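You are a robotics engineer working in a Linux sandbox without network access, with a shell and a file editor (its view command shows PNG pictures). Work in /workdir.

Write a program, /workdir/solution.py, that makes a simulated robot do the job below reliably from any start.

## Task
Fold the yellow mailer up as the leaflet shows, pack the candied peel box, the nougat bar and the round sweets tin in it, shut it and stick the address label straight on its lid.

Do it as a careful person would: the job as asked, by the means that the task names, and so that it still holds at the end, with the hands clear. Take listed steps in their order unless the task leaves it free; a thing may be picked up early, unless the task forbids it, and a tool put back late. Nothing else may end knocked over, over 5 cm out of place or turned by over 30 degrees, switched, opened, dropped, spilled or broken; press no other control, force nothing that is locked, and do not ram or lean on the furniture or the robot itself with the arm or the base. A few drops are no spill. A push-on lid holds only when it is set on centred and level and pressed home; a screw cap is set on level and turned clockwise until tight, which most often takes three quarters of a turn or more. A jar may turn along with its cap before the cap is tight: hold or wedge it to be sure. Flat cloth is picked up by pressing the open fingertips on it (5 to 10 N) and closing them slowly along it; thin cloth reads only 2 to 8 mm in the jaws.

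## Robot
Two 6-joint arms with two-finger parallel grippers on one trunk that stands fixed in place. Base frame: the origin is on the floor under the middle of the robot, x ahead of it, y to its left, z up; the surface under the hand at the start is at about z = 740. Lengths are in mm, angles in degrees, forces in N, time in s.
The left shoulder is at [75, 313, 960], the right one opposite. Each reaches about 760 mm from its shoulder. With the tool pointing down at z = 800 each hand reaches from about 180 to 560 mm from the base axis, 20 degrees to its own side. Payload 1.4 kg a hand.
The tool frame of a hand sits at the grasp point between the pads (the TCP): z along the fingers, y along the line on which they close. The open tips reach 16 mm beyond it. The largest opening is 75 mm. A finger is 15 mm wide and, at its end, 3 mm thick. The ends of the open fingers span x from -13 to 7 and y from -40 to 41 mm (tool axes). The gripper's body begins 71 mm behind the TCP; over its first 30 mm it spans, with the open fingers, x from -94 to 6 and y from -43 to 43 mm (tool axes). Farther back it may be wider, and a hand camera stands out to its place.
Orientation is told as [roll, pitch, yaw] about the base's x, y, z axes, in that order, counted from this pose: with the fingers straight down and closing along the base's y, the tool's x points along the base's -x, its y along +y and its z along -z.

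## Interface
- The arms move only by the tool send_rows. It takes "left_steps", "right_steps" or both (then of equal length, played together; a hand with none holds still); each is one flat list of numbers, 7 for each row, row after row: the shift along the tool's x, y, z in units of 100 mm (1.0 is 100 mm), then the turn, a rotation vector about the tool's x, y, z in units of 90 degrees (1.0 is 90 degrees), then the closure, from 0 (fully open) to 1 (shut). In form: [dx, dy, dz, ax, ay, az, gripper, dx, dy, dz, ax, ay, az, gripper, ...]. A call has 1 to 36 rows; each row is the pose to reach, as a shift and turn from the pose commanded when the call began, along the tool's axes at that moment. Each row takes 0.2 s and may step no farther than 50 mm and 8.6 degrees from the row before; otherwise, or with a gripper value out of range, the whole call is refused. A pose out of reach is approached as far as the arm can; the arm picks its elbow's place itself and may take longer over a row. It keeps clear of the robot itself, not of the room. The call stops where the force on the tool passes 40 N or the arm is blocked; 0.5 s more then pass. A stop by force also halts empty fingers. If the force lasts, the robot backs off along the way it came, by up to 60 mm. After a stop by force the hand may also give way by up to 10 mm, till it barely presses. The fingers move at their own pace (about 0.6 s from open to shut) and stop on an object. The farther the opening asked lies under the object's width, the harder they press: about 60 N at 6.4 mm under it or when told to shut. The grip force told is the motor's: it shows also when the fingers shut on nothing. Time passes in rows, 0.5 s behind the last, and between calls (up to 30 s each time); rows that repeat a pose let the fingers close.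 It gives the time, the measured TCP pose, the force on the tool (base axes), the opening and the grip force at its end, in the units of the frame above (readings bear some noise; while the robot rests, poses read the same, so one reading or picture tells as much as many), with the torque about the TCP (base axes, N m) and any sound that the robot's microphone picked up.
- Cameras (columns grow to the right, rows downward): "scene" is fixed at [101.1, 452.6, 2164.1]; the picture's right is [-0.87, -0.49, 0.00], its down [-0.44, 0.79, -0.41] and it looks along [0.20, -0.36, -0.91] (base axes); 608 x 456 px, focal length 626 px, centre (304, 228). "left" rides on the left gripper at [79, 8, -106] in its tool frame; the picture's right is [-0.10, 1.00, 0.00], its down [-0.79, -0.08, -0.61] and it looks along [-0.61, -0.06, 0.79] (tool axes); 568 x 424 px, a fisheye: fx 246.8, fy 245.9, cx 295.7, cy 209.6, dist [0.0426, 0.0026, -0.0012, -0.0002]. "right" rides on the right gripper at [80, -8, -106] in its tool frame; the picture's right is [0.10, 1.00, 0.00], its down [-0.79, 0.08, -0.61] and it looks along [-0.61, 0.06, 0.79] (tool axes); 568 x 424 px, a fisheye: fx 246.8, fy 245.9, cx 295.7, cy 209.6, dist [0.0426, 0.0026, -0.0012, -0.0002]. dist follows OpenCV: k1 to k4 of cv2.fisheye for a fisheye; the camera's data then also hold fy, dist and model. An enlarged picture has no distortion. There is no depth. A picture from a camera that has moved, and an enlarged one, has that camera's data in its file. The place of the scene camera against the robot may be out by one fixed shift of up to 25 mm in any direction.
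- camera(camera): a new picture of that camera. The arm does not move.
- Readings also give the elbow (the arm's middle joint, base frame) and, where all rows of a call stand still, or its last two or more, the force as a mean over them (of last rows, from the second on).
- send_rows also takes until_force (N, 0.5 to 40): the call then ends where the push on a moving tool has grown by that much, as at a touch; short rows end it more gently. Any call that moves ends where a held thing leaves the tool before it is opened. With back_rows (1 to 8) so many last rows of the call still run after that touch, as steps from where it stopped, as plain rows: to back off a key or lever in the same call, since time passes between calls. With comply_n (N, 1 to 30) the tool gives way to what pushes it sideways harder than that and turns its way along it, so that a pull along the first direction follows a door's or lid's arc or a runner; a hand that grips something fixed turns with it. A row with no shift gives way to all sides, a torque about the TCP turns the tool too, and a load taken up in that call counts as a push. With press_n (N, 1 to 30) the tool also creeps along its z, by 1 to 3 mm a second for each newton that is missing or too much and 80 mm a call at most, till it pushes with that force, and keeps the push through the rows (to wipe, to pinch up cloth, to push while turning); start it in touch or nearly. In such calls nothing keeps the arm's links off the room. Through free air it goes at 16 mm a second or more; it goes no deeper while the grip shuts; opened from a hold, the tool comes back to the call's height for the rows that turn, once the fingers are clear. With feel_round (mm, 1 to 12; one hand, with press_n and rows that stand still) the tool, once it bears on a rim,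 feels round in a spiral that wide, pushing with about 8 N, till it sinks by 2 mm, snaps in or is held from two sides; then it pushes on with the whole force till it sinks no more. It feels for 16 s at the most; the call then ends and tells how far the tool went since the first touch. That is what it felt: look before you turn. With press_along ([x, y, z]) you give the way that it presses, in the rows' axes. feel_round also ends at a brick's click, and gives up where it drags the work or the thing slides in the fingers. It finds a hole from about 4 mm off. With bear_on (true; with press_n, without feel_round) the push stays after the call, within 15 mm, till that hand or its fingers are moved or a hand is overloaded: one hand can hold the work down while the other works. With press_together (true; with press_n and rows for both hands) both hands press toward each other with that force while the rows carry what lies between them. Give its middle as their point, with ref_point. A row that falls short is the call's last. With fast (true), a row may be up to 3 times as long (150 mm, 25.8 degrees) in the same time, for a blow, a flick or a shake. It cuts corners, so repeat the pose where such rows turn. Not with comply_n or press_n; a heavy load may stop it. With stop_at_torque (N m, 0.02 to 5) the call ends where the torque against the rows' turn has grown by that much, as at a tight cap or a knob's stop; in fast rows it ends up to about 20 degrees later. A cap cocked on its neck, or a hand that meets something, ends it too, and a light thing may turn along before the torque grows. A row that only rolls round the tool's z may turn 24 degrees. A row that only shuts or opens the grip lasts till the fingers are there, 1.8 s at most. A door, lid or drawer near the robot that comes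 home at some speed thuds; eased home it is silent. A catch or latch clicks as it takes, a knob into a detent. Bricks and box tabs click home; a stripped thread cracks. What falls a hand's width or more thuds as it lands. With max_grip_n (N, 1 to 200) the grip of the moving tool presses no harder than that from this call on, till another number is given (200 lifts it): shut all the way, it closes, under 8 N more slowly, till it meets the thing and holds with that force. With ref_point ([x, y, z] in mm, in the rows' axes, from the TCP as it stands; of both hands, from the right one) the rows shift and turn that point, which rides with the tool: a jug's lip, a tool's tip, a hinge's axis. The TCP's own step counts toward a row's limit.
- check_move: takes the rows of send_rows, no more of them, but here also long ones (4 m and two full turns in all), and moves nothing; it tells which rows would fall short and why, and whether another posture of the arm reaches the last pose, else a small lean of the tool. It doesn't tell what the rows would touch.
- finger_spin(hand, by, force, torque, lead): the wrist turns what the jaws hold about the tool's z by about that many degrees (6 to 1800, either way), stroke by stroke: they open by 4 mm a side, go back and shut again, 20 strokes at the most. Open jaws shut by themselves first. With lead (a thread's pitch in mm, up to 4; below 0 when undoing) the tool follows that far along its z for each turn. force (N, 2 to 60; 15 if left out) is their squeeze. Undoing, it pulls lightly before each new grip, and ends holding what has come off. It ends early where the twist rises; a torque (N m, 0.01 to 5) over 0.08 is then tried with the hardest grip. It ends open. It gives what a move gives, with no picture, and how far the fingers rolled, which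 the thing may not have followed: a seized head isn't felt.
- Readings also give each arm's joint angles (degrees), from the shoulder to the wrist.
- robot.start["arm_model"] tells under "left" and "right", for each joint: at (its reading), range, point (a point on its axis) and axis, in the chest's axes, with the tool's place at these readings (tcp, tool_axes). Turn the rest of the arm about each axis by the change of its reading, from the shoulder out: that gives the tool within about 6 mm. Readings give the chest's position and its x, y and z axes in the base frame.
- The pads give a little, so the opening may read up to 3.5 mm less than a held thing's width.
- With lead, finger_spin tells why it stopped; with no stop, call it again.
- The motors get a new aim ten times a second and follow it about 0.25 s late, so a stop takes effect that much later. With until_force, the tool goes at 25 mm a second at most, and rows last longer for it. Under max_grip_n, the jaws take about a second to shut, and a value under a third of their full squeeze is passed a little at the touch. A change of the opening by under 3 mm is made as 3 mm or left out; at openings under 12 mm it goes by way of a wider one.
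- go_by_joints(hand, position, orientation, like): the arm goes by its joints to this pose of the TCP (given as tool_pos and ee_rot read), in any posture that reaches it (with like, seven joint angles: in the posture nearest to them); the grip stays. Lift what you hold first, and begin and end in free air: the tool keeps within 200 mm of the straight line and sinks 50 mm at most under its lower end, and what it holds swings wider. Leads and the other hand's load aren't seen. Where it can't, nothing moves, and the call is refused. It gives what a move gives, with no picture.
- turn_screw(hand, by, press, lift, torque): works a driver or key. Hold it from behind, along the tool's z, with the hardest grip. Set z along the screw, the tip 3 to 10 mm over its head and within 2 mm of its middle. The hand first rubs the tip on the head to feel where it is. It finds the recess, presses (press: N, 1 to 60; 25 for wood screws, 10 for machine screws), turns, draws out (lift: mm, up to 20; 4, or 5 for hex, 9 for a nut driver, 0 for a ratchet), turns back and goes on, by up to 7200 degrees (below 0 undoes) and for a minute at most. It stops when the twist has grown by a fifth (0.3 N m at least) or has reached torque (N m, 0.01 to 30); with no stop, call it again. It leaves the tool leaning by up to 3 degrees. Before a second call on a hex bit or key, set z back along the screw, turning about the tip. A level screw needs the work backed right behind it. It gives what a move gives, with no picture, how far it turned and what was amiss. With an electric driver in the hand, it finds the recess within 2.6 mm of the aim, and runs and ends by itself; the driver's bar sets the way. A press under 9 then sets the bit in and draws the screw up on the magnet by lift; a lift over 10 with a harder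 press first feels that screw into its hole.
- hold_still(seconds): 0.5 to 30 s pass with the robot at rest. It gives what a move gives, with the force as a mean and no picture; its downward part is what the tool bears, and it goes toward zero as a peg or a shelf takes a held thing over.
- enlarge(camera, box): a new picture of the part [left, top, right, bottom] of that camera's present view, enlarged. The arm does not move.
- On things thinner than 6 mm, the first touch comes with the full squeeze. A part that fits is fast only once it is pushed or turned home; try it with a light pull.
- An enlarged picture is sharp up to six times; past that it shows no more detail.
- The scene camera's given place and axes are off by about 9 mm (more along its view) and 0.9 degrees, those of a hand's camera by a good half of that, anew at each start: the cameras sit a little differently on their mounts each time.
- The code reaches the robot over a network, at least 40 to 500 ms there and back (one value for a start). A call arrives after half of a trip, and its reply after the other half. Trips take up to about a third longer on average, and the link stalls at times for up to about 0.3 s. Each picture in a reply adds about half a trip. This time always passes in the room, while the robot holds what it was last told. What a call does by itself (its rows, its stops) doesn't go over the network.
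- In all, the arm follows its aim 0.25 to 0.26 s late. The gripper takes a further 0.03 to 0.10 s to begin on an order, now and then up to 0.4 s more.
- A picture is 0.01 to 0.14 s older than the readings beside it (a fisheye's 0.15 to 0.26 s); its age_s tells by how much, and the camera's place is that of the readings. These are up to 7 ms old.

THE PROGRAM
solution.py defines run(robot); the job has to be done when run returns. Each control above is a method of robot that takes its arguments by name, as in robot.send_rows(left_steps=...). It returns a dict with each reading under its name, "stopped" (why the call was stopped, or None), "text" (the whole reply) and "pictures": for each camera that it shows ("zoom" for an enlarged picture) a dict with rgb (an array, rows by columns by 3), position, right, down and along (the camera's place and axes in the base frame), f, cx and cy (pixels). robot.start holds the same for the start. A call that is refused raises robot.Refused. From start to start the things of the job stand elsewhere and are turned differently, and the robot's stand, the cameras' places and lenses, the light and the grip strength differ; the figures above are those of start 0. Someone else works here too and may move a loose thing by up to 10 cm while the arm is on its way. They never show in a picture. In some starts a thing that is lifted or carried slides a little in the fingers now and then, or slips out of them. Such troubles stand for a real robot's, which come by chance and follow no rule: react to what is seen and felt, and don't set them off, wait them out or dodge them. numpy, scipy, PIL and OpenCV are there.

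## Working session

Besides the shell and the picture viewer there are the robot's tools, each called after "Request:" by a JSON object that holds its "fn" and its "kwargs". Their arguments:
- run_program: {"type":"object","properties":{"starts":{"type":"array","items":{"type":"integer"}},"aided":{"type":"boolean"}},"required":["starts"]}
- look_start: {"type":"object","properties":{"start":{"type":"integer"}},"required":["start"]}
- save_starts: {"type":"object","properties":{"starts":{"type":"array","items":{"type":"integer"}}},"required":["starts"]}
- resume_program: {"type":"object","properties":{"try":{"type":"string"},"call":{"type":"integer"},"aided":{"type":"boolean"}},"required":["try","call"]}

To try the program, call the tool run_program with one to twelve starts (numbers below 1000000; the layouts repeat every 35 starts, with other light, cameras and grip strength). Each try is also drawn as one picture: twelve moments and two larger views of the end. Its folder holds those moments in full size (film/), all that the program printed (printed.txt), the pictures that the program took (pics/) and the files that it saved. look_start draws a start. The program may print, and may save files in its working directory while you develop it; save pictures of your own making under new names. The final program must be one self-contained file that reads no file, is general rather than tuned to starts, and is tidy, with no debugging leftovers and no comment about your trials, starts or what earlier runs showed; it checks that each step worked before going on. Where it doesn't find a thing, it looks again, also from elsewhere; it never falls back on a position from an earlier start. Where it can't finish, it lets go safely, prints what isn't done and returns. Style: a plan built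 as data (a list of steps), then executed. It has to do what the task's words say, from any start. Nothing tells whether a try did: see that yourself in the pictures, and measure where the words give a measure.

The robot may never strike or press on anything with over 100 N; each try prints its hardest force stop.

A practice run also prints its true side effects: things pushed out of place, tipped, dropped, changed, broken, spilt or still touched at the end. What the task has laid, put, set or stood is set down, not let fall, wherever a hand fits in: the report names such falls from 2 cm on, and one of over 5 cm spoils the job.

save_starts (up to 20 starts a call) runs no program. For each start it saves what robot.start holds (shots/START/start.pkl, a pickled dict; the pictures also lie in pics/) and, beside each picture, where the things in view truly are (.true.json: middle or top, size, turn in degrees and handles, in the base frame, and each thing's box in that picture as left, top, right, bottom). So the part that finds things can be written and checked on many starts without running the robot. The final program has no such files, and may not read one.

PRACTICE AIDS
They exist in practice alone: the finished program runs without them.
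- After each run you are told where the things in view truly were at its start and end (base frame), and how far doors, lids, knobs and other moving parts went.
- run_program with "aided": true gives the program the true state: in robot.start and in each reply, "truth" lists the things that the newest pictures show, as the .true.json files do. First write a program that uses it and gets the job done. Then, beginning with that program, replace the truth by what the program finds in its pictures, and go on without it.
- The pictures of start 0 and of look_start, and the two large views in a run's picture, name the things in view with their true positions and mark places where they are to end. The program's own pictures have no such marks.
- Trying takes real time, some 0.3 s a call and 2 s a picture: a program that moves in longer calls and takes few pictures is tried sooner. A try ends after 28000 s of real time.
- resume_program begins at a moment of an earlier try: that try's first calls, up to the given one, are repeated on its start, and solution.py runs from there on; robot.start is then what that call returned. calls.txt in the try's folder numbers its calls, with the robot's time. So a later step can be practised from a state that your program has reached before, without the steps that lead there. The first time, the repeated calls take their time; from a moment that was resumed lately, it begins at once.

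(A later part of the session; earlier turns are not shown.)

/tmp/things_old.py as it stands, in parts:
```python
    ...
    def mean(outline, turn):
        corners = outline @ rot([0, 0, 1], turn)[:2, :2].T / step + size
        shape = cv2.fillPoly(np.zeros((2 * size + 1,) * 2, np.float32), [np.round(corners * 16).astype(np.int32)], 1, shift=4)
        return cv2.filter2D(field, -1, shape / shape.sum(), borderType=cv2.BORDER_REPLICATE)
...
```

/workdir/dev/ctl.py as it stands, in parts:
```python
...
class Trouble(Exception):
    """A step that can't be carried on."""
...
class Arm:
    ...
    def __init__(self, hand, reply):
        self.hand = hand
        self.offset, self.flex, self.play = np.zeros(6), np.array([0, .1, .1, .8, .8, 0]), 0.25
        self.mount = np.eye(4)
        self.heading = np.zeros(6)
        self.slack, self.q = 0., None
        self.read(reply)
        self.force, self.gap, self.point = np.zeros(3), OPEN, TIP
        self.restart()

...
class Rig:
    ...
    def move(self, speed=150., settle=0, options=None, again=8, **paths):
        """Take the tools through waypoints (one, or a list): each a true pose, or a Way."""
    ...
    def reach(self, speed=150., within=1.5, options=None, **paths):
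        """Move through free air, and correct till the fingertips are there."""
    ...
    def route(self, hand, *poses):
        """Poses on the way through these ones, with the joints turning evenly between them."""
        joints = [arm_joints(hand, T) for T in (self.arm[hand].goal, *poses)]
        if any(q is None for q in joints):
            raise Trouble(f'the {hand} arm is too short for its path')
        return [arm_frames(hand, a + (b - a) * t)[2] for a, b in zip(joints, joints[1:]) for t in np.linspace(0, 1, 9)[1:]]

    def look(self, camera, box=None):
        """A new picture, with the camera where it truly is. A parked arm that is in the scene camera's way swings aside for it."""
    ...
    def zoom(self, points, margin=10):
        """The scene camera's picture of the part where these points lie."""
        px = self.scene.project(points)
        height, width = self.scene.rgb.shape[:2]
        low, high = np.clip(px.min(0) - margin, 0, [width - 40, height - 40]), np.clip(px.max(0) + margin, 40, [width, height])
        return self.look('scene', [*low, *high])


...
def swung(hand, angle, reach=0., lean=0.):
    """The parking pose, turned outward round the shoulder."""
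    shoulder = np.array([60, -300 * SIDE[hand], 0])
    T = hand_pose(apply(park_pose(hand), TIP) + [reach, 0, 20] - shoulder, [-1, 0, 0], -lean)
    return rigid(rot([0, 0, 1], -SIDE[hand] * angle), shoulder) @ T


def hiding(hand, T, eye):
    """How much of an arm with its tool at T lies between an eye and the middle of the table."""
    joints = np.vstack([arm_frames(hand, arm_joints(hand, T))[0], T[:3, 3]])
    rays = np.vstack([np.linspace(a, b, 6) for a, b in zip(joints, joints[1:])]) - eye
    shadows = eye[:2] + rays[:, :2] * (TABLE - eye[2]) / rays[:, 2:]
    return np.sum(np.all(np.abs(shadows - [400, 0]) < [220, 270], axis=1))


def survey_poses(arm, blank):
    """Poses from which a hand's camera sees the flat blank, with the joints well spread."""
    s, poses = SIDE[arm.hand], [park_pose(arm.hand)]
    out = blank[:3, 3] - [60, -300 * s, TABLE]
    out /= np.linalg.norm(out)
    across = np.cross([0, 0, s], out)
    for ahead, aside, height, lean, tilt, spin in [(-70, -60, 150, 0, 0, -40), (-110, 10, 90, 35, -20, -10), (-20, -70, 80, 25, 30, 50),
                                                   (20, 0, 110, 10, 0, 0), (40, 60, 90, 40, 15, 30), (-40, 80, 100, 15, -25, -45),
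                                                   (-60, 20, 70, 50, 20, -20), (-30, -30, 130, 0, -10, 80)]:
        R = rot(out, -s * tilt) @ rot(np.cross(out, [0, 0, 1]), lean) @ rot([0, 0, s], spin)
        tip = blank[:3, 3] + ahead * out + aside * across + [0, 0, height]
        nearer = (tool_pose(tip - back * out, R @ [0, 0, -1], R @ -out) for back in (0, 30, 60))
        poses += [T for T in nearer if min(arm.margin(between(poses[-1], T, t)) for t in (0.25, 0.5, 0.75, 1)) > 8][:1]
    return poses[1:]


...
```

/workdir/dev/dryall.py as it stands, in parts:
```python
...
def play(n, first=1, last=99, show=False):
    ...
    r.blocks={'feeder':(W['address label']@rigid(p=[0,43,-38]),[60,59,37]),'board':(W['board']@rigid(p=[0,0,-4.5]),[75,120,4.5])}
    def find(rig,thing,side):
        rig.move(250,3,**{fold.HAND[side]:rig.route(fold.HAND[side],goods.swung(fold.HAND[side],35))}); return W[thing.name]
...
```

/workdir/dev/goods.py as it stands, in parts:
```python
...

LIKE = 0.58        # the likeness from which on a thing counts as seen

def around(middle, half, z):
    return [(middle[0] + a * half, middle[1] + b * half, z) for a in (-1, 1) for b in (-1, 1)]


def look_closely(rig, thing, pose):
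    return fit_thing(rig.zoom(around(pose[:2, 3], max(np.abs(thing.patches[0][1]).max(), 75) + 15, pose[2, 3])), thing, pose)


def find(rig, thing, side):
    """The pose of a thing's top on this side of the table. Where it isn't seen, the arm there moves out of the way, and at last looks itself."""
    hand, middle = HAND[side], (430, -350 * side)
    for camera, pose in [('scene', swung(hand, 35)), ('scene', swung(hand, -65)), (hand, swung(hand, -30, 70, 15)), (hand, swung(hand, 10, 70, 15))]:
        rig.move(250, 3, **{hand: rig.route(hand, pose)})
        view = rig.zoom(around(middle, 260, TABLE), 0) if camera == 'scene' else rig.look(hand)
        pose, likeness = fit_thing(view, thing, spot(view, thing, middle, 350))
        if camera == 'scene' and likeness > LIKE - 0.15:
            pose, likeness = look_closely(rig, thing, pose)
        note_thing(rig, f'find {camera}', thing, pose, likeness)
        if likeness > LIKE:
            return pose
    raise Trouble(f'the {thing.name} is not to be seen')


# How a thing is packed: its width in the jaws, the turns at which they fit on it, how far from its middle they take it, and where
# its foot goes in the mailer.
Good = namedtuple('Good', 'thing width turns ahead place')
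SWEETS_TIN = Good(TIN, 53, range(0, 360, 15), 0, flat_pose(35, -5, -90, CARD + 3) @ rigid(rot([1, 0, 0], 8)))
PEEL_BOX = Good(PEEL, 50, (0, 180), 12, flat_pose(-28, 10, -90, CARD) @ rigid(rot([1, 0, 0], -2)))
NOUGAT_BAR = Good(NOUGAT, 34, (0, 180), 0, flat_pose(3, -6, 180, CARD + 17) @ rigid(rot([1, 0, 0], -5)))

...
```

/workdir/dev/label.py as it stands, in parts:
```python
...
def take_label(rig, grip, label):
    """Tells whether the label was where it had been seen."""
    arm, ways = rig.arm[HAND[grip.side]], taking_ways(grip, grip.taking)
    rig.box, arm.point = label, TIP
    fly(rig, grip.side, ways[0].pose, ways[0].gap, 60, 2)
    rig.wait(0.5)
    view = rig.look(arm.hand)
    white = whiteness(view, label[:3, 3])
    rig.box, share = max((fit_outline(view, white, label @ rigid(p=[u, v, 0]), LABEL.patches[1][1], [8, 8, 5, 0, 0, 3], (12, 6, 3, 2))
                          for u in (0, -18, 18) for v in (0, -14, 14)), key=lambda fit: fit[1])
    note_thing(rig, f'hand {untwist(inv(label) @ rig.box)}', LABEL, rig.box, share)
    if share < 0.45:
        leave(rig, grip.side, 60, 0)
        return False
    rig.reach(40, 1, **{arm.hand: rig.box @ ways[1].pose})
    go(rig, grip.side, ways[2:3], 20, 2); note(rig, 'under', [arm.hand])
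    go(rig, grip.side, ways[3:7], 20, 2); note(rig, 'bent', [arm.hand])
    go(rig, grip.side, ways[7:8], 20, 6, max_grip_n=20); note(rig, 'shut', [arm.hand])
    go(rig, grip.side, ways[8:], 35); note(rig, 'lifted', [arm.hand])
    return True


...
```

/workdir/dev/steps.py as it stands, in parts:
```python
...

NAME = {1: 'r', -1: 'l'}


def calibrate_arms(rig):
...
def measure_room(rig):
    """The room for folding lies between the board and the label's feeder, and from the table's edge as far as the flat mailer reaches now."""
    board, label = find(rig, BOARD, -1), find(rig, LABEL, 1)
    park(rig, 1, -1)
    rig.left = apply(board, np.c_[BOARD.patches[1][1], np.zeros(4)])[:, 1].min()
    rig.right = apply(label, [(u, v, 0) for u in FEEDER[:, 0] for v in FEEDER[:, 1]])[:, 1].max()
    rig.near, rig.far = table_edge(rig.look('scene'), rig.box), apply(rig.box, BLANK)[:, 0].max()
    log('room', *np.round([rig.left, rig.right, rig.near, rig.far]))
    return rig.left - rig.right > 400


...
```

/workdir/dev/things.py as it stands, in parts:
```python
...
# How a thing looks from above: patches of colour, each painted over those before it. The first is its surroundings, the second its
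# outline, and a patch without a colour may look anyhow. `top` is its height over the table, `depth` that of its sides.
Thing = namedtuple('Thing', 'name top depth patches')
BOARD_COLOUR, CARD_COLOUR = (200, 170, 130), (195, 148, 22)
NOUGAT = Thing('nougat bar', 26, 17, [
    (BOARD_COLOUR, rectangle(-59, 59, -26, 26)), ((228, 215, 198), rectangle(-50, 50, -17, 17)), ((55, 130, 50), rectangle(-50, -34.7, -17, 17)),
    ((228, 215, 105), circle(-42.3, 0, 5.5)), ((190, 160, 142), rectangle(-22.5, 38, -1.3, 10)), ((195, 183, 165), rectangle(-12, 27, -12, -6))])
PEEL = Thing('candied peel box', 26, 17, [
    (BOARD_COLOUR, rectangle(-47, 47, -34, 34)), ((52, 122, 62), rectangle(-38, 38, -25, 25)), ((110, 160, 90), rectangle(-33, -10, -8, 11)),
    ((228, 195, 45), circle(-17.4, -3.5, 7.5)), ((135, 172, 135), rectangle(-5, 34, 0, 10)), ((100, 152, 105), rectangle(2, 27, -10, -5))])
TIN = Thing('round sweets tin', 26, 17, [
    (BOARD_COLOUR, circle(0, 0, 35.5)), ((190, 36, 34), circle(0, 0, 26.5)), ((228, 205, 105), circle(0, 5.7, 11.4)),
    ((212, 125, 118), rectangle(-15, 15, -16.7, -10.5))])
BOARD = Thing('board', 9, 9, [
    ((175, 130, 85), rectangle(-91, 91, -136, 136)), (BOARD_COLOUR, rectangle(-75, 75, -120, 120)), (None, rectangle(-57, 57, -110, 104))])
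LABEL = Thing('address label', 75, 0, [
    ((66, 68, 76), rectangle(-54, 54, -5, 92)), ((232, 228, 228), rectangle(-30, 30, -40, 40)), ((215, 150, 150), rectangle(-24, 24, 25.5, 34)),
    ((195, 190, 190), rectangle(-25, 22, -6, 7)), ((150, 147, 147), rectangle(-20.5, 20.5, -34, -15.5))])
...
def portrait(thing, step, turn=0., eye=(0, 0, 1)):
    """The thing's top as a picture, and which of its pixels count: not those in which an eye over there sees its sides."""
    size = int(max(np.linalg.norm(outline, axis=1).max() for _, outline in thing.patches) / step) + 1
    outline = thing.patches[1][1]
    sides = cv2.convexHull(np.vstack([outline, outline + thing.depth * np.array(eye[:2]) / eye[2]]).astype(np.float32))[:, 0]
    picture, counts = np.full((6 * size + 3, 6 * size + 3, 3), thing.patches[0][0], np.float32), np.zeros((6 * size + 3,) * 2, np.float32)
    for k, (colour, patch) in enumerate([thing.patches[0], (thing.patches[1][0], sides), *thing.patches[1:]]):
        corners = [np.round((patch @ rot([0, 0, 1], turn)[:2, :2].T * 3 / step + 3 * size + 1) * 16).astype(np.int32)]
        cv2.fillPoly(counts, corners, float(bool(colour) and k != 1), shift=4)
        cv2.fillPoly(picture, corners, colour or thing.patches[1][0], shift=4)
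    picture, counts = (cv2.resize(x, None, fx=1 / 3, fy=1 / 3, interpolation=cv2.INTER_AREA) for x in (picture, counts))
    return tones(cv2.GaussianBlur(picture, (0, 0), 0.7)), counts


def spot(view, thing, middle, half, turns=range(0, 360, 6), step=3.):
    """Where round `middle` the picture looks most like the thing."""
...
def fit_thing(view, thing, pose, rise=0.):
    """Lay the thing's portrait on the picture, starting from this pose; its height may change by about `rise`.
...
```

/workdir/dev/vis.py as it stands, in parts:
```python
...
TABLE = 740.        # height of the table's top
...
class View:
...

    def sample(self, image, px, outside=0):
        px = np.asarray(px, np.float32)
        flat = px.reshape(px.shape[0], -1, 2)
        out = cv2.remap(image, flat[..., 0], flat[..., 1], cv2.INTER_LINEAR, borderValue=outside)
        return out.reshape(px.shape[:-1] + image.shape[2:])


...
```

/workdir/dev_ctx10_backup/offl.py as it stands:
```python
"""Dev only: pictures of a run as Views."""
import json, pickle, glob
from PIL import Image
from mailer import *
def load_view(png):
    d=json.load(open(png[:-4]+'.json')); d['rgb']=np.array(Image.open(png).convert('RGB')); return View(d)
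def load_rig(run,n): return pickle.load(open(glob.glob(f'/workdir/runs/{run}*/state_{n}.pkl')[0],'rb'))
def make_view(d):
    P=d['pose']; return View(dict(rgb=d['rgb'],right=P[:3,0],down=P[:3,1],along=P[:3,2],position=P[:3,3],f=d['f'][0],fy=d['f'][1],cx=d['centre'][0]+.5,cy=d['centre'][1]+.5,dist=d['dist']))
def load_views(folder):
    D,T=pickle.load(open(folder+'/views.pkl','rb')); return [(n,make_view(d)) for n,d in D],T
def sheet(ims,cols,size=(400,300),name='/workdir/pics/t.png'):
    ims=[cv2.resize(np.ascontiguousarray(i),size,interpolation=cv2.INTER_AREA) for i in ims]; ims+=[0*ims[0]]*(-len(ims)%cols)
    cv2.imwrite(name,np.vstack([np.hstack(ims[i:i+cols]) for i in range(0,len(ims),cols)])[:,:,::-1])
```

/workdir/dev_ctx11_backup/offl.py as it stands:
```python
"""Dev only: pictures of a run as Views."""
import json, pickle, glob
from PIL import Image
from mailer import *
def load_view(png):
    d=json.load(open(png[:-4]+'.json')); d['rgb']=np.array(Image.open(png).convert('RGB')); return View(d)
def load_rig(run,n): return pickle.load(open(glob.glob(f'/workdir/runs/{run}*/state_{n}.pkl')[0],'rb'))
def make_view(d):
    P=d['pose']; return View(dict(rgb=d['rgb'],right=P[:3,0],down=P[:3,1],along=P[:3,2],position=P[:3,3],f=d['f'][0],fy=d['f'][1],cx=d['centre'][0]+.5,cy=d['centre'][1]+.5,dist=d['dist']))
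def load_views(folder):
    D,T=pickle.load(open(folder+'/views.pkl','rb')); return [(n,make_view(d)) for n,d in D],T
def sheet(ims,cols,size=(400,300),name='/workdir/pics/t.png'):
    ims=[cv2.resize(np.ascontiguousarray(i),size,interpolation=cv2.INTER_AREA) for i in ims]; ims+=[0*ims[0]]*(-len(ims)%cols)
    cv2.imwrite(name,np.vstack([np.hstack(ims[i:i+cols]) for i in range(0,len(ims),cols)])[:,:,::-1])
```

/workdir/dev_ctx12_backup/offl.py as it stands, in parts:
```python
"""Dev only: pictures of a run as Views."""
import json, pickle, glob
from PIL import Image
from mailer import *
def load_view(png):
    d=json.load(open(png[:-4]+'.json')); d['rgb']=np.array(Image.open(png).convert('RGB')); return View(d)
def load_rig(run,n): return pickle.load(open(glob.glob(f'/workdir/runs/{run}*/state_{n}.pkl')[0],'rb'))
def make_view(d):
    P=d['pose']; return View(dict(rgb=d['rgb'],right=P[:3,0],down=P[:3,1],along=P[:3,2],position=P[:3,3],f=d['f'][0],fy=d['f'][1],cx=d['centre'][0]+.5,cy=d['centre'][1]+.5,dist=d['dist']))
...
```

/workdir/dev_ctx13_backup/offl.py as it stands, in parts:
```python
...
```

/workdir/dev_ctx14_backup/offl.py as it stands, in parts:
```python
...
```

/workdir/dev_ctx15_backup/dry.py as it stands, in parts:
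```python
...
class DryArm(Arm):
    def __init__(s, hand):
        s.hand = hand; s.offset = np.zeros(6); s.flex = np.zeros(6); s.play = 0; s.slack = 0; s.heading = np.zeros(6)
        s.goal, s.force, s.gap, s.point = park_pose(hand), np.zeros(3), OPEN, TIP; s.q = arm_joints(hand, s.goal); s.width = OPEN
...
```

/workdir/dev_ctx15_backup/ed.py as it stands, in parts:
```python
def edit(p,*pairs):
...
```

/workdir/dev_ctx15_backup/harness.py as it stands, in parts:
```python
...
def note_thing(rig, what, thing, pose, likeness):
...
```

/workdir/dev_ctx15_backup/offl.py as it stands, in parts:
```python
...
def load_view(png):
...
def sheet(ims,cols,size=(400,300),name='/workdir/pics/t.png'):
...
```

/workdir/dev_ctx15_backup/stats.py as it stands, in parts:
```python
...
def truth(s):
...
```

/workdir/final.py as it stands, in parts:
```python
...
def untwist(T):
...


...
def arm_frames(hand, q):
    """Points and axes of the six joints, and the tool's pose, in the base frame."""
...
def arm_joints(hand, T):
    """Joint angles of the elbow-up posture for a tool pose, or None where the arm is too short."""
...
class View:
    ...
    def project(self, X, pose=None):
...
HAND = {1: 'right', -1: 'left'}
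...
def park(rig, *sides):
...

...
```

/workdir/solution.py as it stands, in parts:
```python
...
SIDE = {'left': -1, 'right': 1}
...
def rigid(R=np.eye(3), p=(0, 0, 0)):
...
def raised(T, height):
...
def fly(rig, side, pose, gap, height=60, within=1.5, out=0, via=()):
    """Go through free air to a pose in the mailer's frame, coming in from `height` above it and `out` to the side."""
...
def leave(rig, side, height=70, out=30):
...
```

View /workdir/pics/t.png

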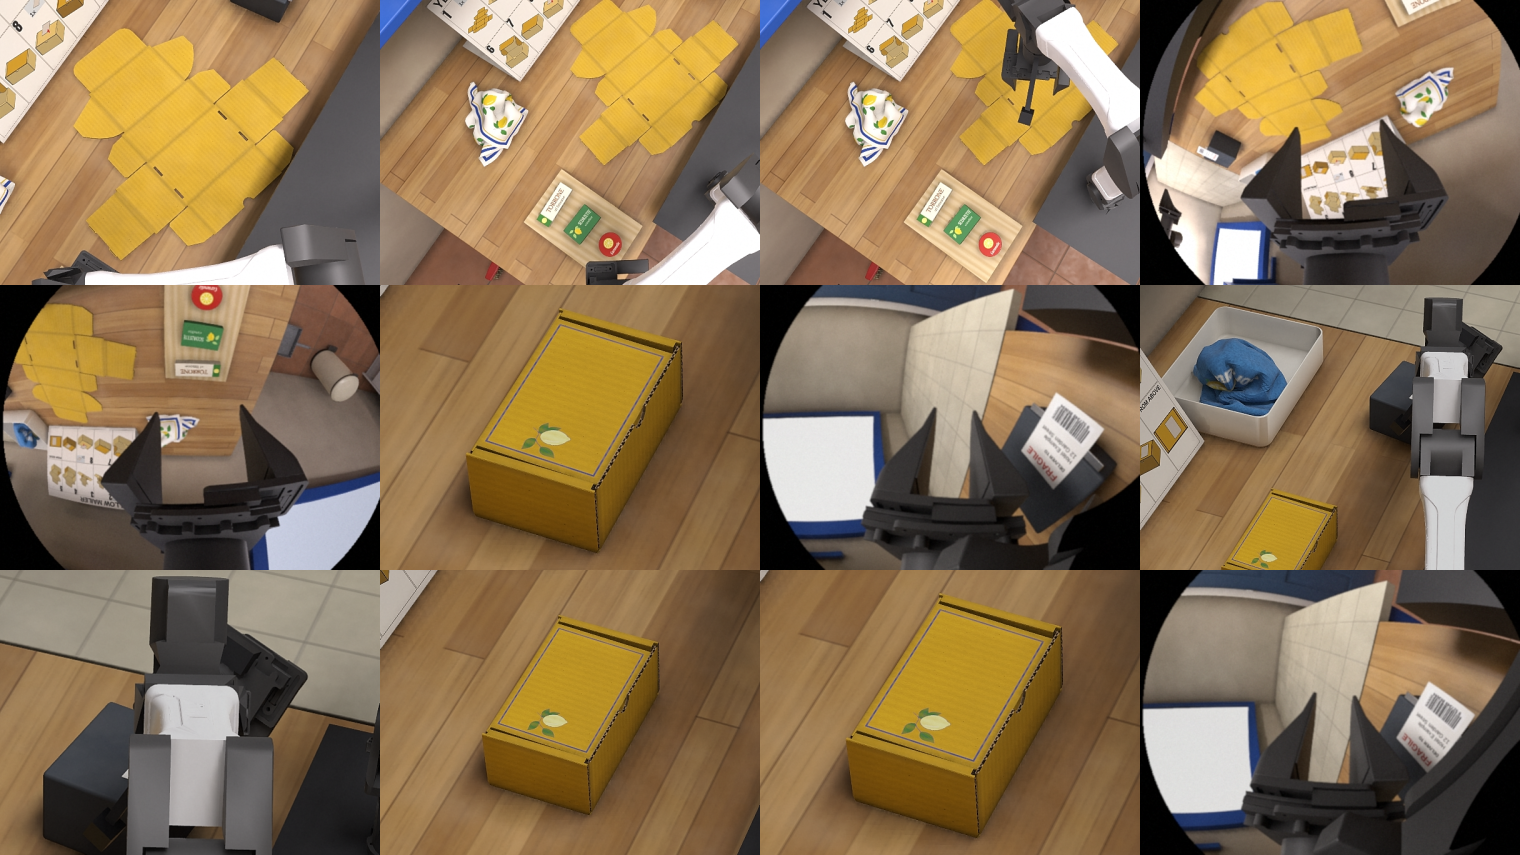

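```bash
cd /workdir; cat > t17.py <<'E'
import sys,glob; sys.path.insert(0,'dev')
from offl import *
from things import *
def f(p,thing,side):
    v=load_view(p); s=spot(v,thing,(430,-350*side),350); P,l=fit_thing(v,thing,s); print(p[-24:],thing.name,untwist(s)[[0,1,5]].round(),untwist(P)[[0,1,5]].round(),round(l,2))
for p in ['102_zoom','105_zoom','107_left','110_left']: f(f'runs/081_start39/pics/{p}.png',BOARD,-1)
for p in ['643_zoom','644_zoom','666_zoom','667_zoom']: f(f'runs/081_start51/pics/{p}.png',LABEL,1)
E
python3 t17.py; cat runs/07[1-3]*/log.txt | grep "THING find" | awk '{n=($5=="board"||$5=="label")?$5:$6; l=($5=="board"||$5=="label")?$6:$7; a[n" "$4]=a[n" "$4]" "l} END{for(k in a) print k,a[k]}' | python3 -c "
import sys
for l in sys.stdin:
    w=l.split(); v=sorted(map(float,w[2:])); print(w[:2],len(v),v[:12],v[len(v)//2])"; ls shots | tr '\n' ' '
```

```text
tart39/pics/102_zoom.png board [ 80. 294. 180.] [  78.  296. -164.] 0.03
tart39/pics/105_zoom.png board [ 80. 330.   0.] [ 72. 332.  13.] 0.12
tart39/pics/107_left.png board [779. 240.  90.] [764. 243.  93.] 0.14
tart39/pics/110_left.png board [347. 585. 174.] [344. 583. 177.] 0.28
tart51/pics/643_zoom.png address label [ 332. -457. -174.] [ 331. -459. -171.] 0.78
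tart51/pics/644_zoom.png address label [ 332. -460. -174.] [ 331. -459. -170.] 0.78
tart51/pics/666_zoom.png address label [ 329. -457. -174.] [ 329. -458. -173.] 0.77
tart51/pics/667_zoom.png address label [ 329. -457. -174.] [ 329. -458. -172.] 0.77
['label', 'scene'] 48 [0.95, 0.95, 0.95, 0.95, 0.96, 0.96, 0.96, 0.96, 0.96, 0.96, 0.96, 0.96] 0.98
['bar', 'scene'] 29 [0.84, 0.84, 0.87, 0.87, 0.88, 0.88, 0.88, 0.88, 0.88, 0.88, 0.88, 0.89] 0.89
['box', 'scene'] 23 [0.87, 0.88, 0.89, 0.9, 0.9, 0.91, 0.91, 0.91, 0.91, 0.91, 0.92, 0.92] 0.92
['board', 'scene'] 31 [0.22, 0.64, 0.68, 0.68, 0.71, 0.71, 0.72, 0.73, 0.74, 0.75, 0.76, 0.76] 0.77
['tin', 'left'] 6 [-0.02, -0.01, -0.01, 0.51, 0.53, 0.53] 0.51
['tin', 'scene'] 28 [0.07, 0.07, 0.08, 0.08, 0.08, 0.08, 0.86, 0.91, 0.91, 0.92, 0.92, 0.93] 0.94
0 1 10 11 12 13 14 15 16 17 18 19 2 3 4 5 6 7 8 9 
```

```bash
cd /workdir; python3 - <<'E'
import sys; sys.path.insert(0,'dev')
from stats import truth
import numpy as np
for n in range(20):
    T=truth(n)
    try:
        at=np.array([T[k]['centre'][:2] for k in ('round sweets tin','candied peel box','nougat bar')]); al=np.linalg.svd(at-at.mean(0))[2][0]; b=T['order board']; a=np.radians(b['yaw'])
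        print(n,round(at[:,1].mean()-120*abs(al[1])-75*abs(al[0])-(b['centre'][1]-120*abs(np.cos(a))-75*abs(np.sin(a))),1),end=' | ')
    except KeyError as e: print(n,'-',end=' | ')
from ed import edit
edit('ctl.py',(("def hiding","def survey_poses"),'''def hiding(hand, T, eye, middle=(400, 0, TABLE), half=(220, 270)):
    """How much of an arm with its tool at T lies between an eye and a level patch: the table's middle, if no other is given."""
    joints = np.vstack([arm_frames(hand, arm_joints(hand, T))[0], T[:3, 3]])
    rays = np.vstack([np.linspace(a, b, 6) for a, b in zip(joints, joints[1:])]) - eye
    shadows = eye[:2] + rays[:, :2] * (middle[2] - eye[2]) / rays[:, 2:]
    return np.sum(np.all(np.abs(shadows - middle[:2]) < half, axis=1))


'''))
edit('goods.py',("LIKE = 0.58        # the likeness from which on a thing counts as seen","LIKE, SURE = 0.58, 0.83        # the likeness from which on a thing counts as seen, and as needing no further look"),
(("def find(","# How a thing is packed"),'''def find(rig, thing, side):
    """The pose of a thing's top on this side of the table. Where it isn't seen well, the arm there moves out of the way, and at last looks itself."""
    hand, middle, sights = HAND[side], (430, -350 * side), {}
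    for camera, *how in [('scene', 35), ('scene', -65), (hand, -30, 70, 15), (hand, 10, 70, 15), (hand, 35)]:
        rig.move(250, 3, **{hand: rig.route(hand, swung(hand, *how))})
        view = rig.zoom(around(middle, 260, TABLE), 0) if camera == 'scene' else rig.look(hand)
        pose, likeness = fit_thing(view, thing, spot(view, thing, middle, 350))
        if camera == 'scene' and hiding(hand, swung(hand, *how), view.pose[:3, 3], pose[:3, 3], 35):
            continue
        if camera == 'scene' and likeness > LIKE - 0.15:
            pose, likeness = look_closely(rig, thing, pose)
        note_thing(rig, f'find {camera}', thing, pose, likeness)
        sights[likeness] = pose
        if likeness > SURE:
            break
    if max(sights) < LIKE:
        raise Trouble(f'the {thing.name} is not to be seen')
    return sights[max(sights)]


'''))
edit('things.py',(("BOARD = Thing(","LABEL = Thing"),""),("# outline, and a patch without a colour may look anyhow. `top`","# outline. `top`"),
 ("float(bool(colour) and k != 1)","float(k != 1)"),("colour or thing.patches[1][0], shift","colour, shift"))
edit('steps.py',(('    """The room for folding lies',"    rig.right = apply"),'''    """The room for folding lies between the board under the row of goods and the label's feeder, and from the table's edge as far as the flat mailer reaches now."""
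    row = np.array([find(rig, thing, -1)[:2, 3] for thing in (TIN, PEEL, NOUGAT)])
    label = find(rig, LABEL, 1)
    park(rig, 1, -1)
    rig.left = row[:, 1].mean() - np.abs(np.linalg.svd(row - row.mean(0))[2][0]) @ BOARD / 2
'''),("NAME = {1: 'r', -1: 'l'}\n","NAME = {1: 'r', -1: 'l'}\nBOARD = (150, 240)      # the size of the board under the goods\n"))
edit('vis.py',("def sample(self, image, px, outside=0):","def sample(self, image, px):"),(", cv2.INTER_LINEAR, borderValue=outside)",", cv2.INTER_LINEAR)"))
E
grep -n "sample(.*, *[0-9a-z]*, *[0-9]*)" dev/{vis,ctl,mailer,things,lid,label,goods,fold}.py | grep -v "project" | head; seq 0 3 | xargs -P 8 -n 1 python3 dev/dryall.py 2 40 | cut -c1-100
cat > t17.py <<'E'
import sys,glob; sys.path.insert(0,'dev')
from offl import *
from things import *
def f(p,thing,side):
    v=load_view(p); s=spot(v,thing,(430,-350*side),350); P,l=fit_thing(v,thing,s); print(p[-24:],thing.name,untwist(P)[[0,1,5]].round(),round(l,2),hiding('right',swung('right',35),v.pose[:3,3],P[:3,3],35))
for p in ['102_zoom','105_zoom','110_left']:
  for t in (TIN,PEEL,NOUGAT): f(f'runs/081_start39/pics/{p}.png',t,-1)
for p in ['643_zoom']: f(f'runs/081_start51/pics/{p}.png',LABEL,1)
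E
python3 t17.py
```

```text
0 - | 1 - | 2 - | 3 -0.3 | 4 -0.3 | 5 - | 6 -1.6 | 7 -0.4 | 8 -0.3 | 9 0.1 | 10 - | 11 - | 12 -0.5 | 13 0.3 | 14 - | 15 0.3 | 16 0.1 | 17 -0.3 | 18 0.1 | 19 -0.1 | 1 567 1053s grip Grip(side=1, turn=-30, camera=1, taking=48, laying=36) 0 | [30] feeder=7@take_label
3 577 1054s grip Grip(side=1, turn=15, camera=1, taking=48, laying=36) 0
2 559 1067s [4] mr=7@peel:159 | grip Grip(side=1, turn=15, camera=-1, taking=36, laying=36) 28
0 609 1069s [4] mr=7@peel:159 | grip Grip(side=1, turn=15, camera=-1, taking=30, laying=36) 28
tart39/pics/102_zoom.png round sweets tin [217. 545. -94.] 0.91 0
tart39/pics/102_zoom.png candied peel box [296. 540. -97.] 0.88 0
tart39/pics/102_zoom.png nougat bar [375. 536. -90.] 0.87 0
tart39/pics/105_zoom.png round sweets tin [217. 545. -94.] 0.87 0
tart39/pics/105_zoom.png candied peel box [296. 540. -97.] 0.89 0
tart39/pics/105_zoom.png nougat bar [375. 536. -90.] 0.87 0
tart39/pics/110_left.png round sweets tin [232. 545. -98.] 0.15 0
tart39/pics/110_left.png candied peel box [302. 541. -97.] 0.91 0
tart39/pics/110_left.png nougat bar [382. 537. -92.] 0.87 0
tart51/pics/643_zoom.png address label [ 331. -459. -171.] 0.78 0
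```

```bash
cd /workdir; cat > t17.py <<'E'
import sys,glob; sys.path.insert(0,'dev')
from offl import *
from things import *
v=load_view('runs/081_start51/pics/643_zoom.png'); eye=v.pose[:3,3]; T=swung('right',35)
J=np.vstack([arm_frames('right',arm_joints('right',T))[0],T[:3,3]]); r=J-eye
print(eye,J.round(),(eye[:2]+r[:,:2]*(815-eye[2])/r[:,2:]).round(),v.project(J).round(),v.project([[331,-459,815]]))
E
python3 t17.py; sed -n '/ 64[0-4] \|^59[0-9]/p' runs/081_start51/calls.txt | cut -c1-150 | head
```

```text
[-143.7 1141.5 2088.1] [[  60. -300.  960.]
 [  66. -319.  960.]
 [  66. -320. 1224.]
 [ 138. -562. 1236.]
 [ 138. -562. 1162.]
 [ 138. -562. 1162.]
 [ 102. -537.  996.]] [[   86.  -485.]
 [   93.  -507.]
 [  165. -1012.]
 [  277. -1405.]
 [  243. -1201.]
 [  243. -1201.]
 [  142.  -815.]] [[ 714.  165.]
 [ 713.  151.]
 [ 753.  -93.]
 [ 738. -245.]
 [ 728. -173.]
 [ 728. -173.]
 [ 734.   -7.]] [[489.3 127.7]]
590 1203.8 s enlarge
591 1208.1 s send_rows
592 1208.8 s send_rows
593 1209.9 s hold_still
594 1210.0 s camera
595 1210.9 s send_rows
596 1215.3 s send_rows
597 1215.4 s enlarge
598 1216.5 s enlarge
599 1218.4 s send_rows
```

```bash
cd /workdir; python3 - <<'E'
import sys,glob; sys.path.insert(0,'dev')
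from offl import *
a=sorted(glob.glob('runs/081_start51/film/*'))[-4:]; b=[f'runs/081_start51/pics/{p}.png' for p in ('621_zoom','624_zoom','640_left','643_zoom')]
print(a)
sheet([np.array(Image.open(f).convert('RGB')) for f in a+b],4,(380,285))
for p in ('640_left','651_right','676_right'): print(load_view(f'runs/081_start51/pics/{p}.png').pose[:3,3])
v=load_view(b[-1]); print(v.f,v.rgb.shape)
for an in (0,25,50):
    T=swung('left',an); J=np.vstack([arm_frames('left',arm_joints('left',T))[0],T[:3,3]]); print(an,v.project(J).round().tolist())
E
```

```text
['runs/081_start51/film/08_769s.png', 'runs/081_start51/film/09_903s.png', 'runs/081_start51/film/10_1111s.png', 'runs/081_start51/film/11_1260s.png']
[ 279.1 -215.5  827.8]
[ 219.1 -305.2 1015.4]
[ 215.4 -299.6  984.7]
[1894.9 1894.9] (456, 608, 3)
0 [[519.0, 637.0], [493.0, 644.0], [511.0, 393.0], [123.0, 466.0], [134.0, 545.0], [134.0, 545.0], [212.0, 718.0]]
25 [[519.0, 637.0], [500.0, 652.0], [519.0, 402.0], [210.0, 600.0], [217.0, 677.0], [217.0, 677.0], [298.0, 824.0]]
50 [[519.0, 637.0], [510.0, 658.0], [532.0, 408.0], [380.0, 699.0], [380.0, 775.0], [380.0, 775.0], [438.0, 892.0]]
```

View /workdir/pics/t.png

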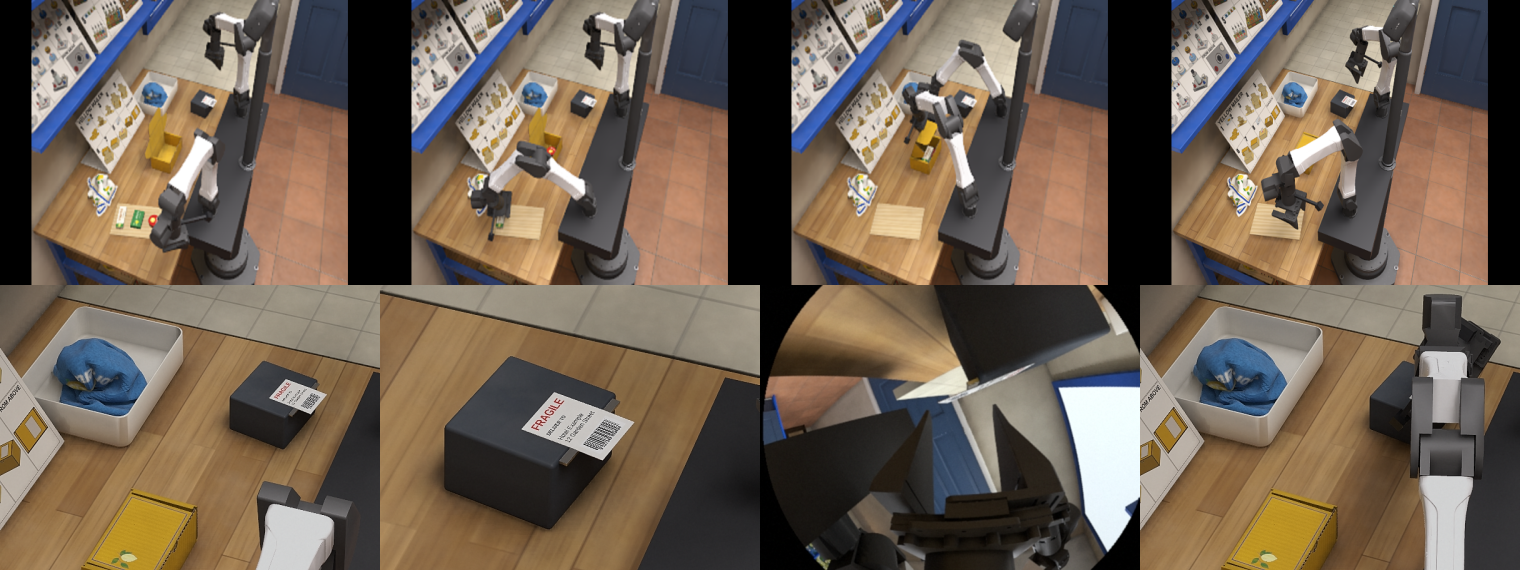

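```bash
cd /workdir; python3 - <<'E'
import sys; sys.path.insert(0,'dev')
from ed import edit
edit('label.py',("    fly(rig, grip.side, ways[0].pose, ways[0].gap, 60, 2)\n","""    higher = max(65 - (ways[0].pose @ arm.told_mount)[2, 3], 0)      # the camera has to look down on the label
    fly(rig, grip.side, raised(ways[0].pose, higher), ways[0].gap, max(60 - higher, 10), 2)
"""),("        leave(rig, grip.side, 60, 0)\n","        leave(rig, grip.side, 60, 0)\n        park(rig, grip.side)\n"),
("rig.reach(40, 1, **{arm.hand: rig.box @ ways[1].pose})","rig.reach(40, 1, **{arm.hand: [rig.box @ way.pose for way in ways[:2]]})"))
edit('dry.py',("s.hand = hand; s.offset","s.hand = hand; s.told_mount = rigid(p=[80, -8 * SIDE[hand], -106]); s.offset"))
edit('ctl.py',("        self.mount = np.eye(4)\n","        self.told_mount = self.mount = np.eye(4)       # the camera's pose on the tool as it is told, and its error\n"))
E
seq 15 17 | xargs -P 8 -n 1 python3 dev/dryall.py 2 40 | cut -c1-130; cp /tmp/sol_full.py solution.py
```

```text
16 604 1073s grip Grip(side=1, turn=-30, camera=1, taking=72, laying=36) 0 | [30] feeder=3@take_label:78 mr=5@take_label:78
15 548 1049s [3] feeder=8@peel:146 | grip Grip(side=1, turn=-30, camera=1, taking=42, laying=36) 0 | [30] mr=7@travel:44
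17 539 1114s grip Grip(side=1, turn=-30, camera=1, taking=48, laying=36) 0 | [30] feeder=7@take_label:79 mr=7@travel:44
```

Request:
{"fn": "run_program", "kwargs": {"starts": [39,51,38,41,42,45,46,47,48,50,86,74], "aided": true}}

```text
start 39: the program ran to its end; ended at 1168 s after 563 calls; force stops 1, the hardest at 40 N; side effects: none; picture: runs/082_start39/film.png
truly, at the start (base frame, mm): yellow mailer middle [312.0, 138.0, 741.0], turned -106.0 degrees; candied peel box middle [298.0, 523.0, 757.0], turned -96.0 degrees; yellow mailer inside top [316.0, 137.0, 743.0], turned -106.0 degrees; nougat bar middle [378.0, 520.0, 757.0], turned -89.0 degrees; round sweets tin middle [219.0, 526.0, 757.0], turned -92.0 degrees; address label middle [332.0, -235.0, 815.0], turned -85.0 degrees; yellow mailer right outer wall middle [278.0, 18.0, 741.0], turned to -0.0 degrees (shut 90.0, open 0.0); yellow mailer right wall top middle [267.0, -20.0, 741.0], turned to 0.0 degrees (shut 90.0, open 0.0); yellow mailer right front ear middle [197.0, 58.0, 741.0], turned to -0.0 degrees (shut 90.0, open 0.0); yellow mailer right inner wall middle [256.0, -58.0, 741.0], turned to 0.0 degrees (shut 90.0, open 0.0); yellow mailer right back ear middle [368.0, 9.0, 741.0], turned to 0.0 degrees (shut 90.0, open 0.0); order board middle [298.0, 523.0, 744.0], turned -92.0 degrees; yellow mailer front wall middle [226.0, 163.0, 741.0], turned to 0.0 degrees (shut 90.0, open 0.0); yellow mailer back wall middle [400.0, 113.0, 741.0], turned to -0.0 degrees (shut 90.0, open 0.0); yellow mailer right lid wing middle [456.0, -11.0, 741.0], turned to 0.0 degrees (shut 90.0, open 0.0); yellow mailer lid middle [485.0, 89.0, 741.0], turned to -0.0 degrees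 (shut 90.0, open 0.0)
truly, at the end (base frame, mm): address label middle [399.0, -14.0, 814.0], turned -91.0 degrees; order board middle [299.0, 523.0, 744.0], turned -92.0 degrees; label feeder middle [375.0, -231.0, 777.0], turned -85.0 degrees; yellow mailer left wall top middle [401.0, 93.0, 815.0], turned to 89.3 degrees (shut 90.0, open 0.0); yellow mailer left front ear middle [371.0, 94.0, 777.0], turned to 89.5 degrees (shut 90.0, open 0.0); lemon-print tea towel middle [630.0, 428.0, 763.0], its own corners [[583.0, 539.0, 741.0], [635.0, 480.0, 741.0], [747.0, 386.0, 741.0], [560.0, 473.0, 741.0]], 19% lying open; yellow mailer left outer wall middle [401.0, 96.0, 778.0], turned to 89.6 degrees (shut 90.0, open 0.0)
truly, parts that move: yellow mailer right outer wall turns from 90 (shut) to 0 (open) degrees: -0 at the start, -0 to 90.4 on the way, 89.6 at the end; yellow mailer right wall top turns from 90 (shut) to 0 (open) degrees: 0 at the start, -0.3 to 90.1 on the way, 89.9 at the end; yellow mailer right front ear turns from 90 (shut) to 0 (open) degrees: -0 at the start, -5.3 to 160.6 on the way, 89.5 at the end; yellow mailer right inner wall turns from 90 (shut) to 0 (open) degrees: 0 at the start, 0 to 134.3 on the way, 89.5 at the end; yellow mailer right back ear turns from 90 (shut) to 0 (open) degrees: 0 at the start, -6.7 to 163.6 on the way, 89.5 at the end; yellow mailer front wall turns from 90 (shut) to 0 (open) degrees: 0 at the start, 0 to 138.6 on the way, 89.3 at the end; yellow mailer back wall turns from 90 (shut) to 0 (open) degrees: -0 at the start, -0 to 139.4 on the way, 91 at the end; yellow mailer right lid wing turns from 90 (shut) to 0 (open) degrees: 0 at the start, 0 to 156 on the way, 91.9 at the end
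all done

start 51: the program ran to its end; ended at 1311 s after 644 calls; force stops 0; side effects: none; picture: runs/082_start51/film.png
truly, at the start (base frame, mm): yellow mailer middle [357.0, 28.0, 741.0], turned -124.0 degrees; candied peel box middle [391.0, 392.0, 757.0], turned -80.0 degrees; yellow mailer inside top [361.0, 26.0, 743.0], turned -124.0 degrees; nougat bar middle [469.0, 412.0, 757.0], turned -73.0 degrees; round sweets tin middle [313.0, 373.0, 757.0], turned -76.0 degrees; address label middle [276.0, -376.0, 815.0], turned -100.0 degrees; label feeder middle [319.0, -384.0, 777.0], turned -100.0 degrees; yellow mailer left front ear middle [344.0, 168.0, 741.0], turned to -0.0 degrees (shut 90.0, open 0.0); order board middle [391.0, 392.0, 744.0], turned -76.0 degrees; yellow mailer right inner wall middle [243.0, -142.0, 741.0], turned to 0.0 degrees (shut 90.0, open 0.0); yellow mailer right lid wing middle [448.0, -158.0, 741.0], turned to 0.0 degrees (shut 90.0, open 0.0); yellow mailer front wall middle [282.0, 78.0, 741.0], turned to 0.0 degrees (shut 90.0, open 0.0); yellow mailer left wall top middle [449.0, 165.0, 741.0], turned to 0.0 degrees (shut 90.0, open 0.0); yellow mailer left inner wall middle [471.0, 197.0, 741.0], turned to 0.0 degrees (shut 90.0, open 0.0); yellow mailer left outer wall middle [427.0, 132.0, 741.0], turned to -0.0 degrees (shut 90.0, open 0.0); yellow mailer right wall top middle [265.0, -109.0, 741.0], turned to 0.0 degrees (shut 90.0, open 0.0)
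truly, at the end (base frame, mm): yellow mailer middle [387.0, 13.0, 741.0], turned -90.0 degrees; nougat bar middle [381.0, 15.0, 768.0], turned -89.0 degrees; address label middle [377.0, -7.0, 814.0], turned -91.0 degrees; label feeder middle [319.0, -384.0, 777.0], turned -100.0 degrees; order board middle [391.0, 393.0, 744.0], turned -76.0 degrees; yellow mailer left wall top middle [388.0, 98.0, 815.0], turned to 89.2 degrees (shut 90.0, open 0.0); yellow mailer left front ear middle [357.0, 98.0, 777.0], turned to 89.5 degrees (shut 90.0, open 0.0); yellow mailer left outer wall middle [388.0, 101.0, 778.0], turned to 89.6 degrees (shut 90.0, open 0.0)
truly, parts that move: yellow mailer left front ear turns from 90 (shut) to 0 (open) degrees: -0 at the start, -6.8 to 154.5 on the way, 89.5 at the end; yellow mailer right inner wall turns from 90 (shut) to 0 (open) degrees: 0 at the start, 0 to 132 on the way, 89.6 at the end; yellow mailer right lid wing turns from 90 (shut) to 0 (open) degrees: 0 at the start, -0.7 to 153.5 on the way, 90.3 at the end; yellow mailer front wall turns from 90 (shut) to 0 (open) degrees: 0 at the start, 0 to 139.8 on the way, 89.3 at the end; yellow mailer left wall top turns from 90 (shut) to 0 (open) degrees: 0 at the start, -0.6 to 91 on the way, 89.2 at the end; yellow mailer left inner wall turns from 90 (shut) to 0 (open) degrees: 0 at the start, 0 to 124.2 on the way, 90.3 at the end; yellow mailer left outer wall turns from 90 (shut) to 0 (open) degrees: -0 at the start, -0 to 90.3 on the way, 89.6 at the end; yellow mailer right wall top turns from 90 (shut) to 0 (open) degrees: 0 at the start, -0.6 to 90.8 on the way, 89.8 at the end
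all done

start 38: the program ran to its end; ended at 1145 s after 561 calls; force stops 0; side effects: none; picture: runs/082_start38/film.png
truly, at the start (base frame, mm): yellow mailer middle [444.0, -46.0, 741.0], turned -58.0 degrees; candied peel box middle [415.0, 360.0, 757.0], turned 104.0 degrees; yellow mailer inside top [448.0, -44.0, 743.0], turned -58.0 degrees; nougat bar middle [339.0, 335.0, 757.0], turned 111.0 degrees; round sweets tin middle [491.0, 385.0, 757.0], turned 108.0 degrees; address label middle [469.0, -386.0, 815.0], turned -90.0 degrees; yellow mailer left inner wall middle [335.0, 127.0, 741.0], turned to 0.0 degrees (shut 90.0, open 0.0); yellow mailer left wall top middle [356.0, 93.0, 741.0], turned to 0.0 degrees (shut 90.0, open 0.0); order board middle [415.0, 360.0, 744.0], turned 108.0 degrees; yellow mailer left outer wall middle [378.0, 60.0, 741.0], turned to -0.0 degrees (shut 90.0, open 0.0); yellow mailer left back ear middle [462.0, 94.0, 741.0], turned to 0.0 degrees (shut 90.0, open 0.0); label feeder middle [512.0, -386.0, 777.0], turned -90.0 degrees; yellow mailer left lid wing middle [540.0, 138.0, 741.0], turned to 0.0 degrees (shut 90.0, open 0.0); yellow mailer left front ear middle [311.0, -1.0, 741.0], turned to -0.0 degrees (shut 90.0, open 0.0); yellow mailer right front ear middle [427.0, -186.0, 741.0], turned to -0.0 degrees (shut 90.0, open 0.0); yellow mailer back wall middle [521.0, 3.0, 741.0], turned to -0.0 degrees (shut 90.0, open 0.0)
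truly, at the end (base frame, mm): nougat bar middle [400.0, 15.0, 768.0], turned 88.0 degrees; address label middle [407.0, -12.0, 814.0], turned -92.0 degrees; order board middle [415.0, 360.0, 744.0], turned 108.0 degrees; label feeder middle [512.0, -386.0, 777.0], turned -90.0 degrees; yellow mailer left wall top middle [407.0, 100.0, 815.0], turned to 85.8 degrees (shut 90.0, open 0.0); yellow mailer left front ear middle [377.0, 101.0, 777.0], turned to 89.5 degrees (shut 90.0, open 0.0); yellow mailer left outer wall middle [407.0, 103.0, 778.0], turned to 89.6 degrees (shut 90.0, open 0.0); yellow mailer left inner wall middle [407.0, 96.0, 779.0], turned to 93.6 degrees (shut 90.0, open 0.0); yellow mailer left lid wing middle [409.0, 92.0, 785.0], turned to 89.2 degrees (shut 90.0, open 0.0)
truly, parts that move: yellow mailer left inner wall turns from 90 (shut) to 0 (open) degrees: 0 at the start, 0 to 126.1 on the way, 93.6 at the end; yellow mailer left wall top turns from 90 (shut) to 0 (open) degrees: 0 at the start, -0.4 to 87.2 on the way, 85.8 at the end; yellow mailer left outer wall turns from 90 (shut) to 0 (open) degrees: -0 at the start, -0 to 90.7 on the way, 89.6 at the end; yellow mailer left back ear turns from 90 (shut) to 0 (open) degrees: 0 at the start, -7.9 to 154.6 on the way, 89.5 at the end; yellow mailer left lid wing turns from 90 (shut) to 0 (open) degrees: 0 at the start, -0.3 to 151.2 on the way, 89.2 at the end; yellow mailer left front ear turns from 90 (shut) to 0 (open) degrees: -0 at the start, -6 to 165.7 on the way, 89.5 at the end; yellow mailer right front ear turns from 90 (shut) to 0 (open) degrees: -0 at the start, -6 to 163.4 on the way, 89.6 at the end; yellow mailer back wall turns from 90 (shut) to 0 (open) degrees: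 -0 at the start, -0 to 140.1 on the way, 91 at the end
all done

start 41: the program ran to its end; ended at 1193 s after 592 calls; force stops 0; side effects: none; picture: runs/082_start41/film.png
truly, at the start (base frame, mm): yellow mailer middle [356.0, 56.0, 741.0], turned -71.0 degrees; candied peel box middle [445.0, 372.0, 757.0], turned 95.0 degrees; yellow mailer inside top [360.0, 57.0, 743.0], turned -71.0 degrees; nougat bar middle [366.0, 359.0, 757.0], turned 102.0 degrees; round sweets tin middle [524.0, 385.0, 757.0], turned 99.0 degrees; address label middle [416.0, -367.0, 815.0], turned -83.0 degrees; label feeder middle [459.0, -362.0, 777.0], turned -83.0 degrees; yellow mailer left inner wall middle [291.0, 249.0, 741.0], turned to 0.0 degrees (shut 90.0, open 0.0); yellow mailer left wall top middle [304.0, 212.0, 741.0], turned to 0.0 degrees (shut 90.0, open 0.0); yellow mailer left outer wall middle [316.0, 174.0, 741.0], turned to -0.0 degrees (shut 90.0, open 0.0); yellow mailer left back ear middle [406.0, 187.0, 741.0], turned to 0.0 degrees (shut 90.0, open 0.0); yellow mailer left front ear middle [237.0, 131.0, 741.0], turned to -0.0 degrees (shut 90.0, open 0.0); order board middle [445.0, 372.0, 744.0], turned 99.0 degrees; yellow mailer left lid wing middle [492.0, 211.0, 741.0], turned to 0.0 degrees (shut 90.0, open 0.0); yellow mailer back wall middle [442.0, 85.0, 741.0], turned to -0.0 degrees (shut 90.0, open 0.0); yellow mailer front wall middle [271.0, 27.0, 741.0], turned to -0.0 degrees (shut 90.0, open 0.0)
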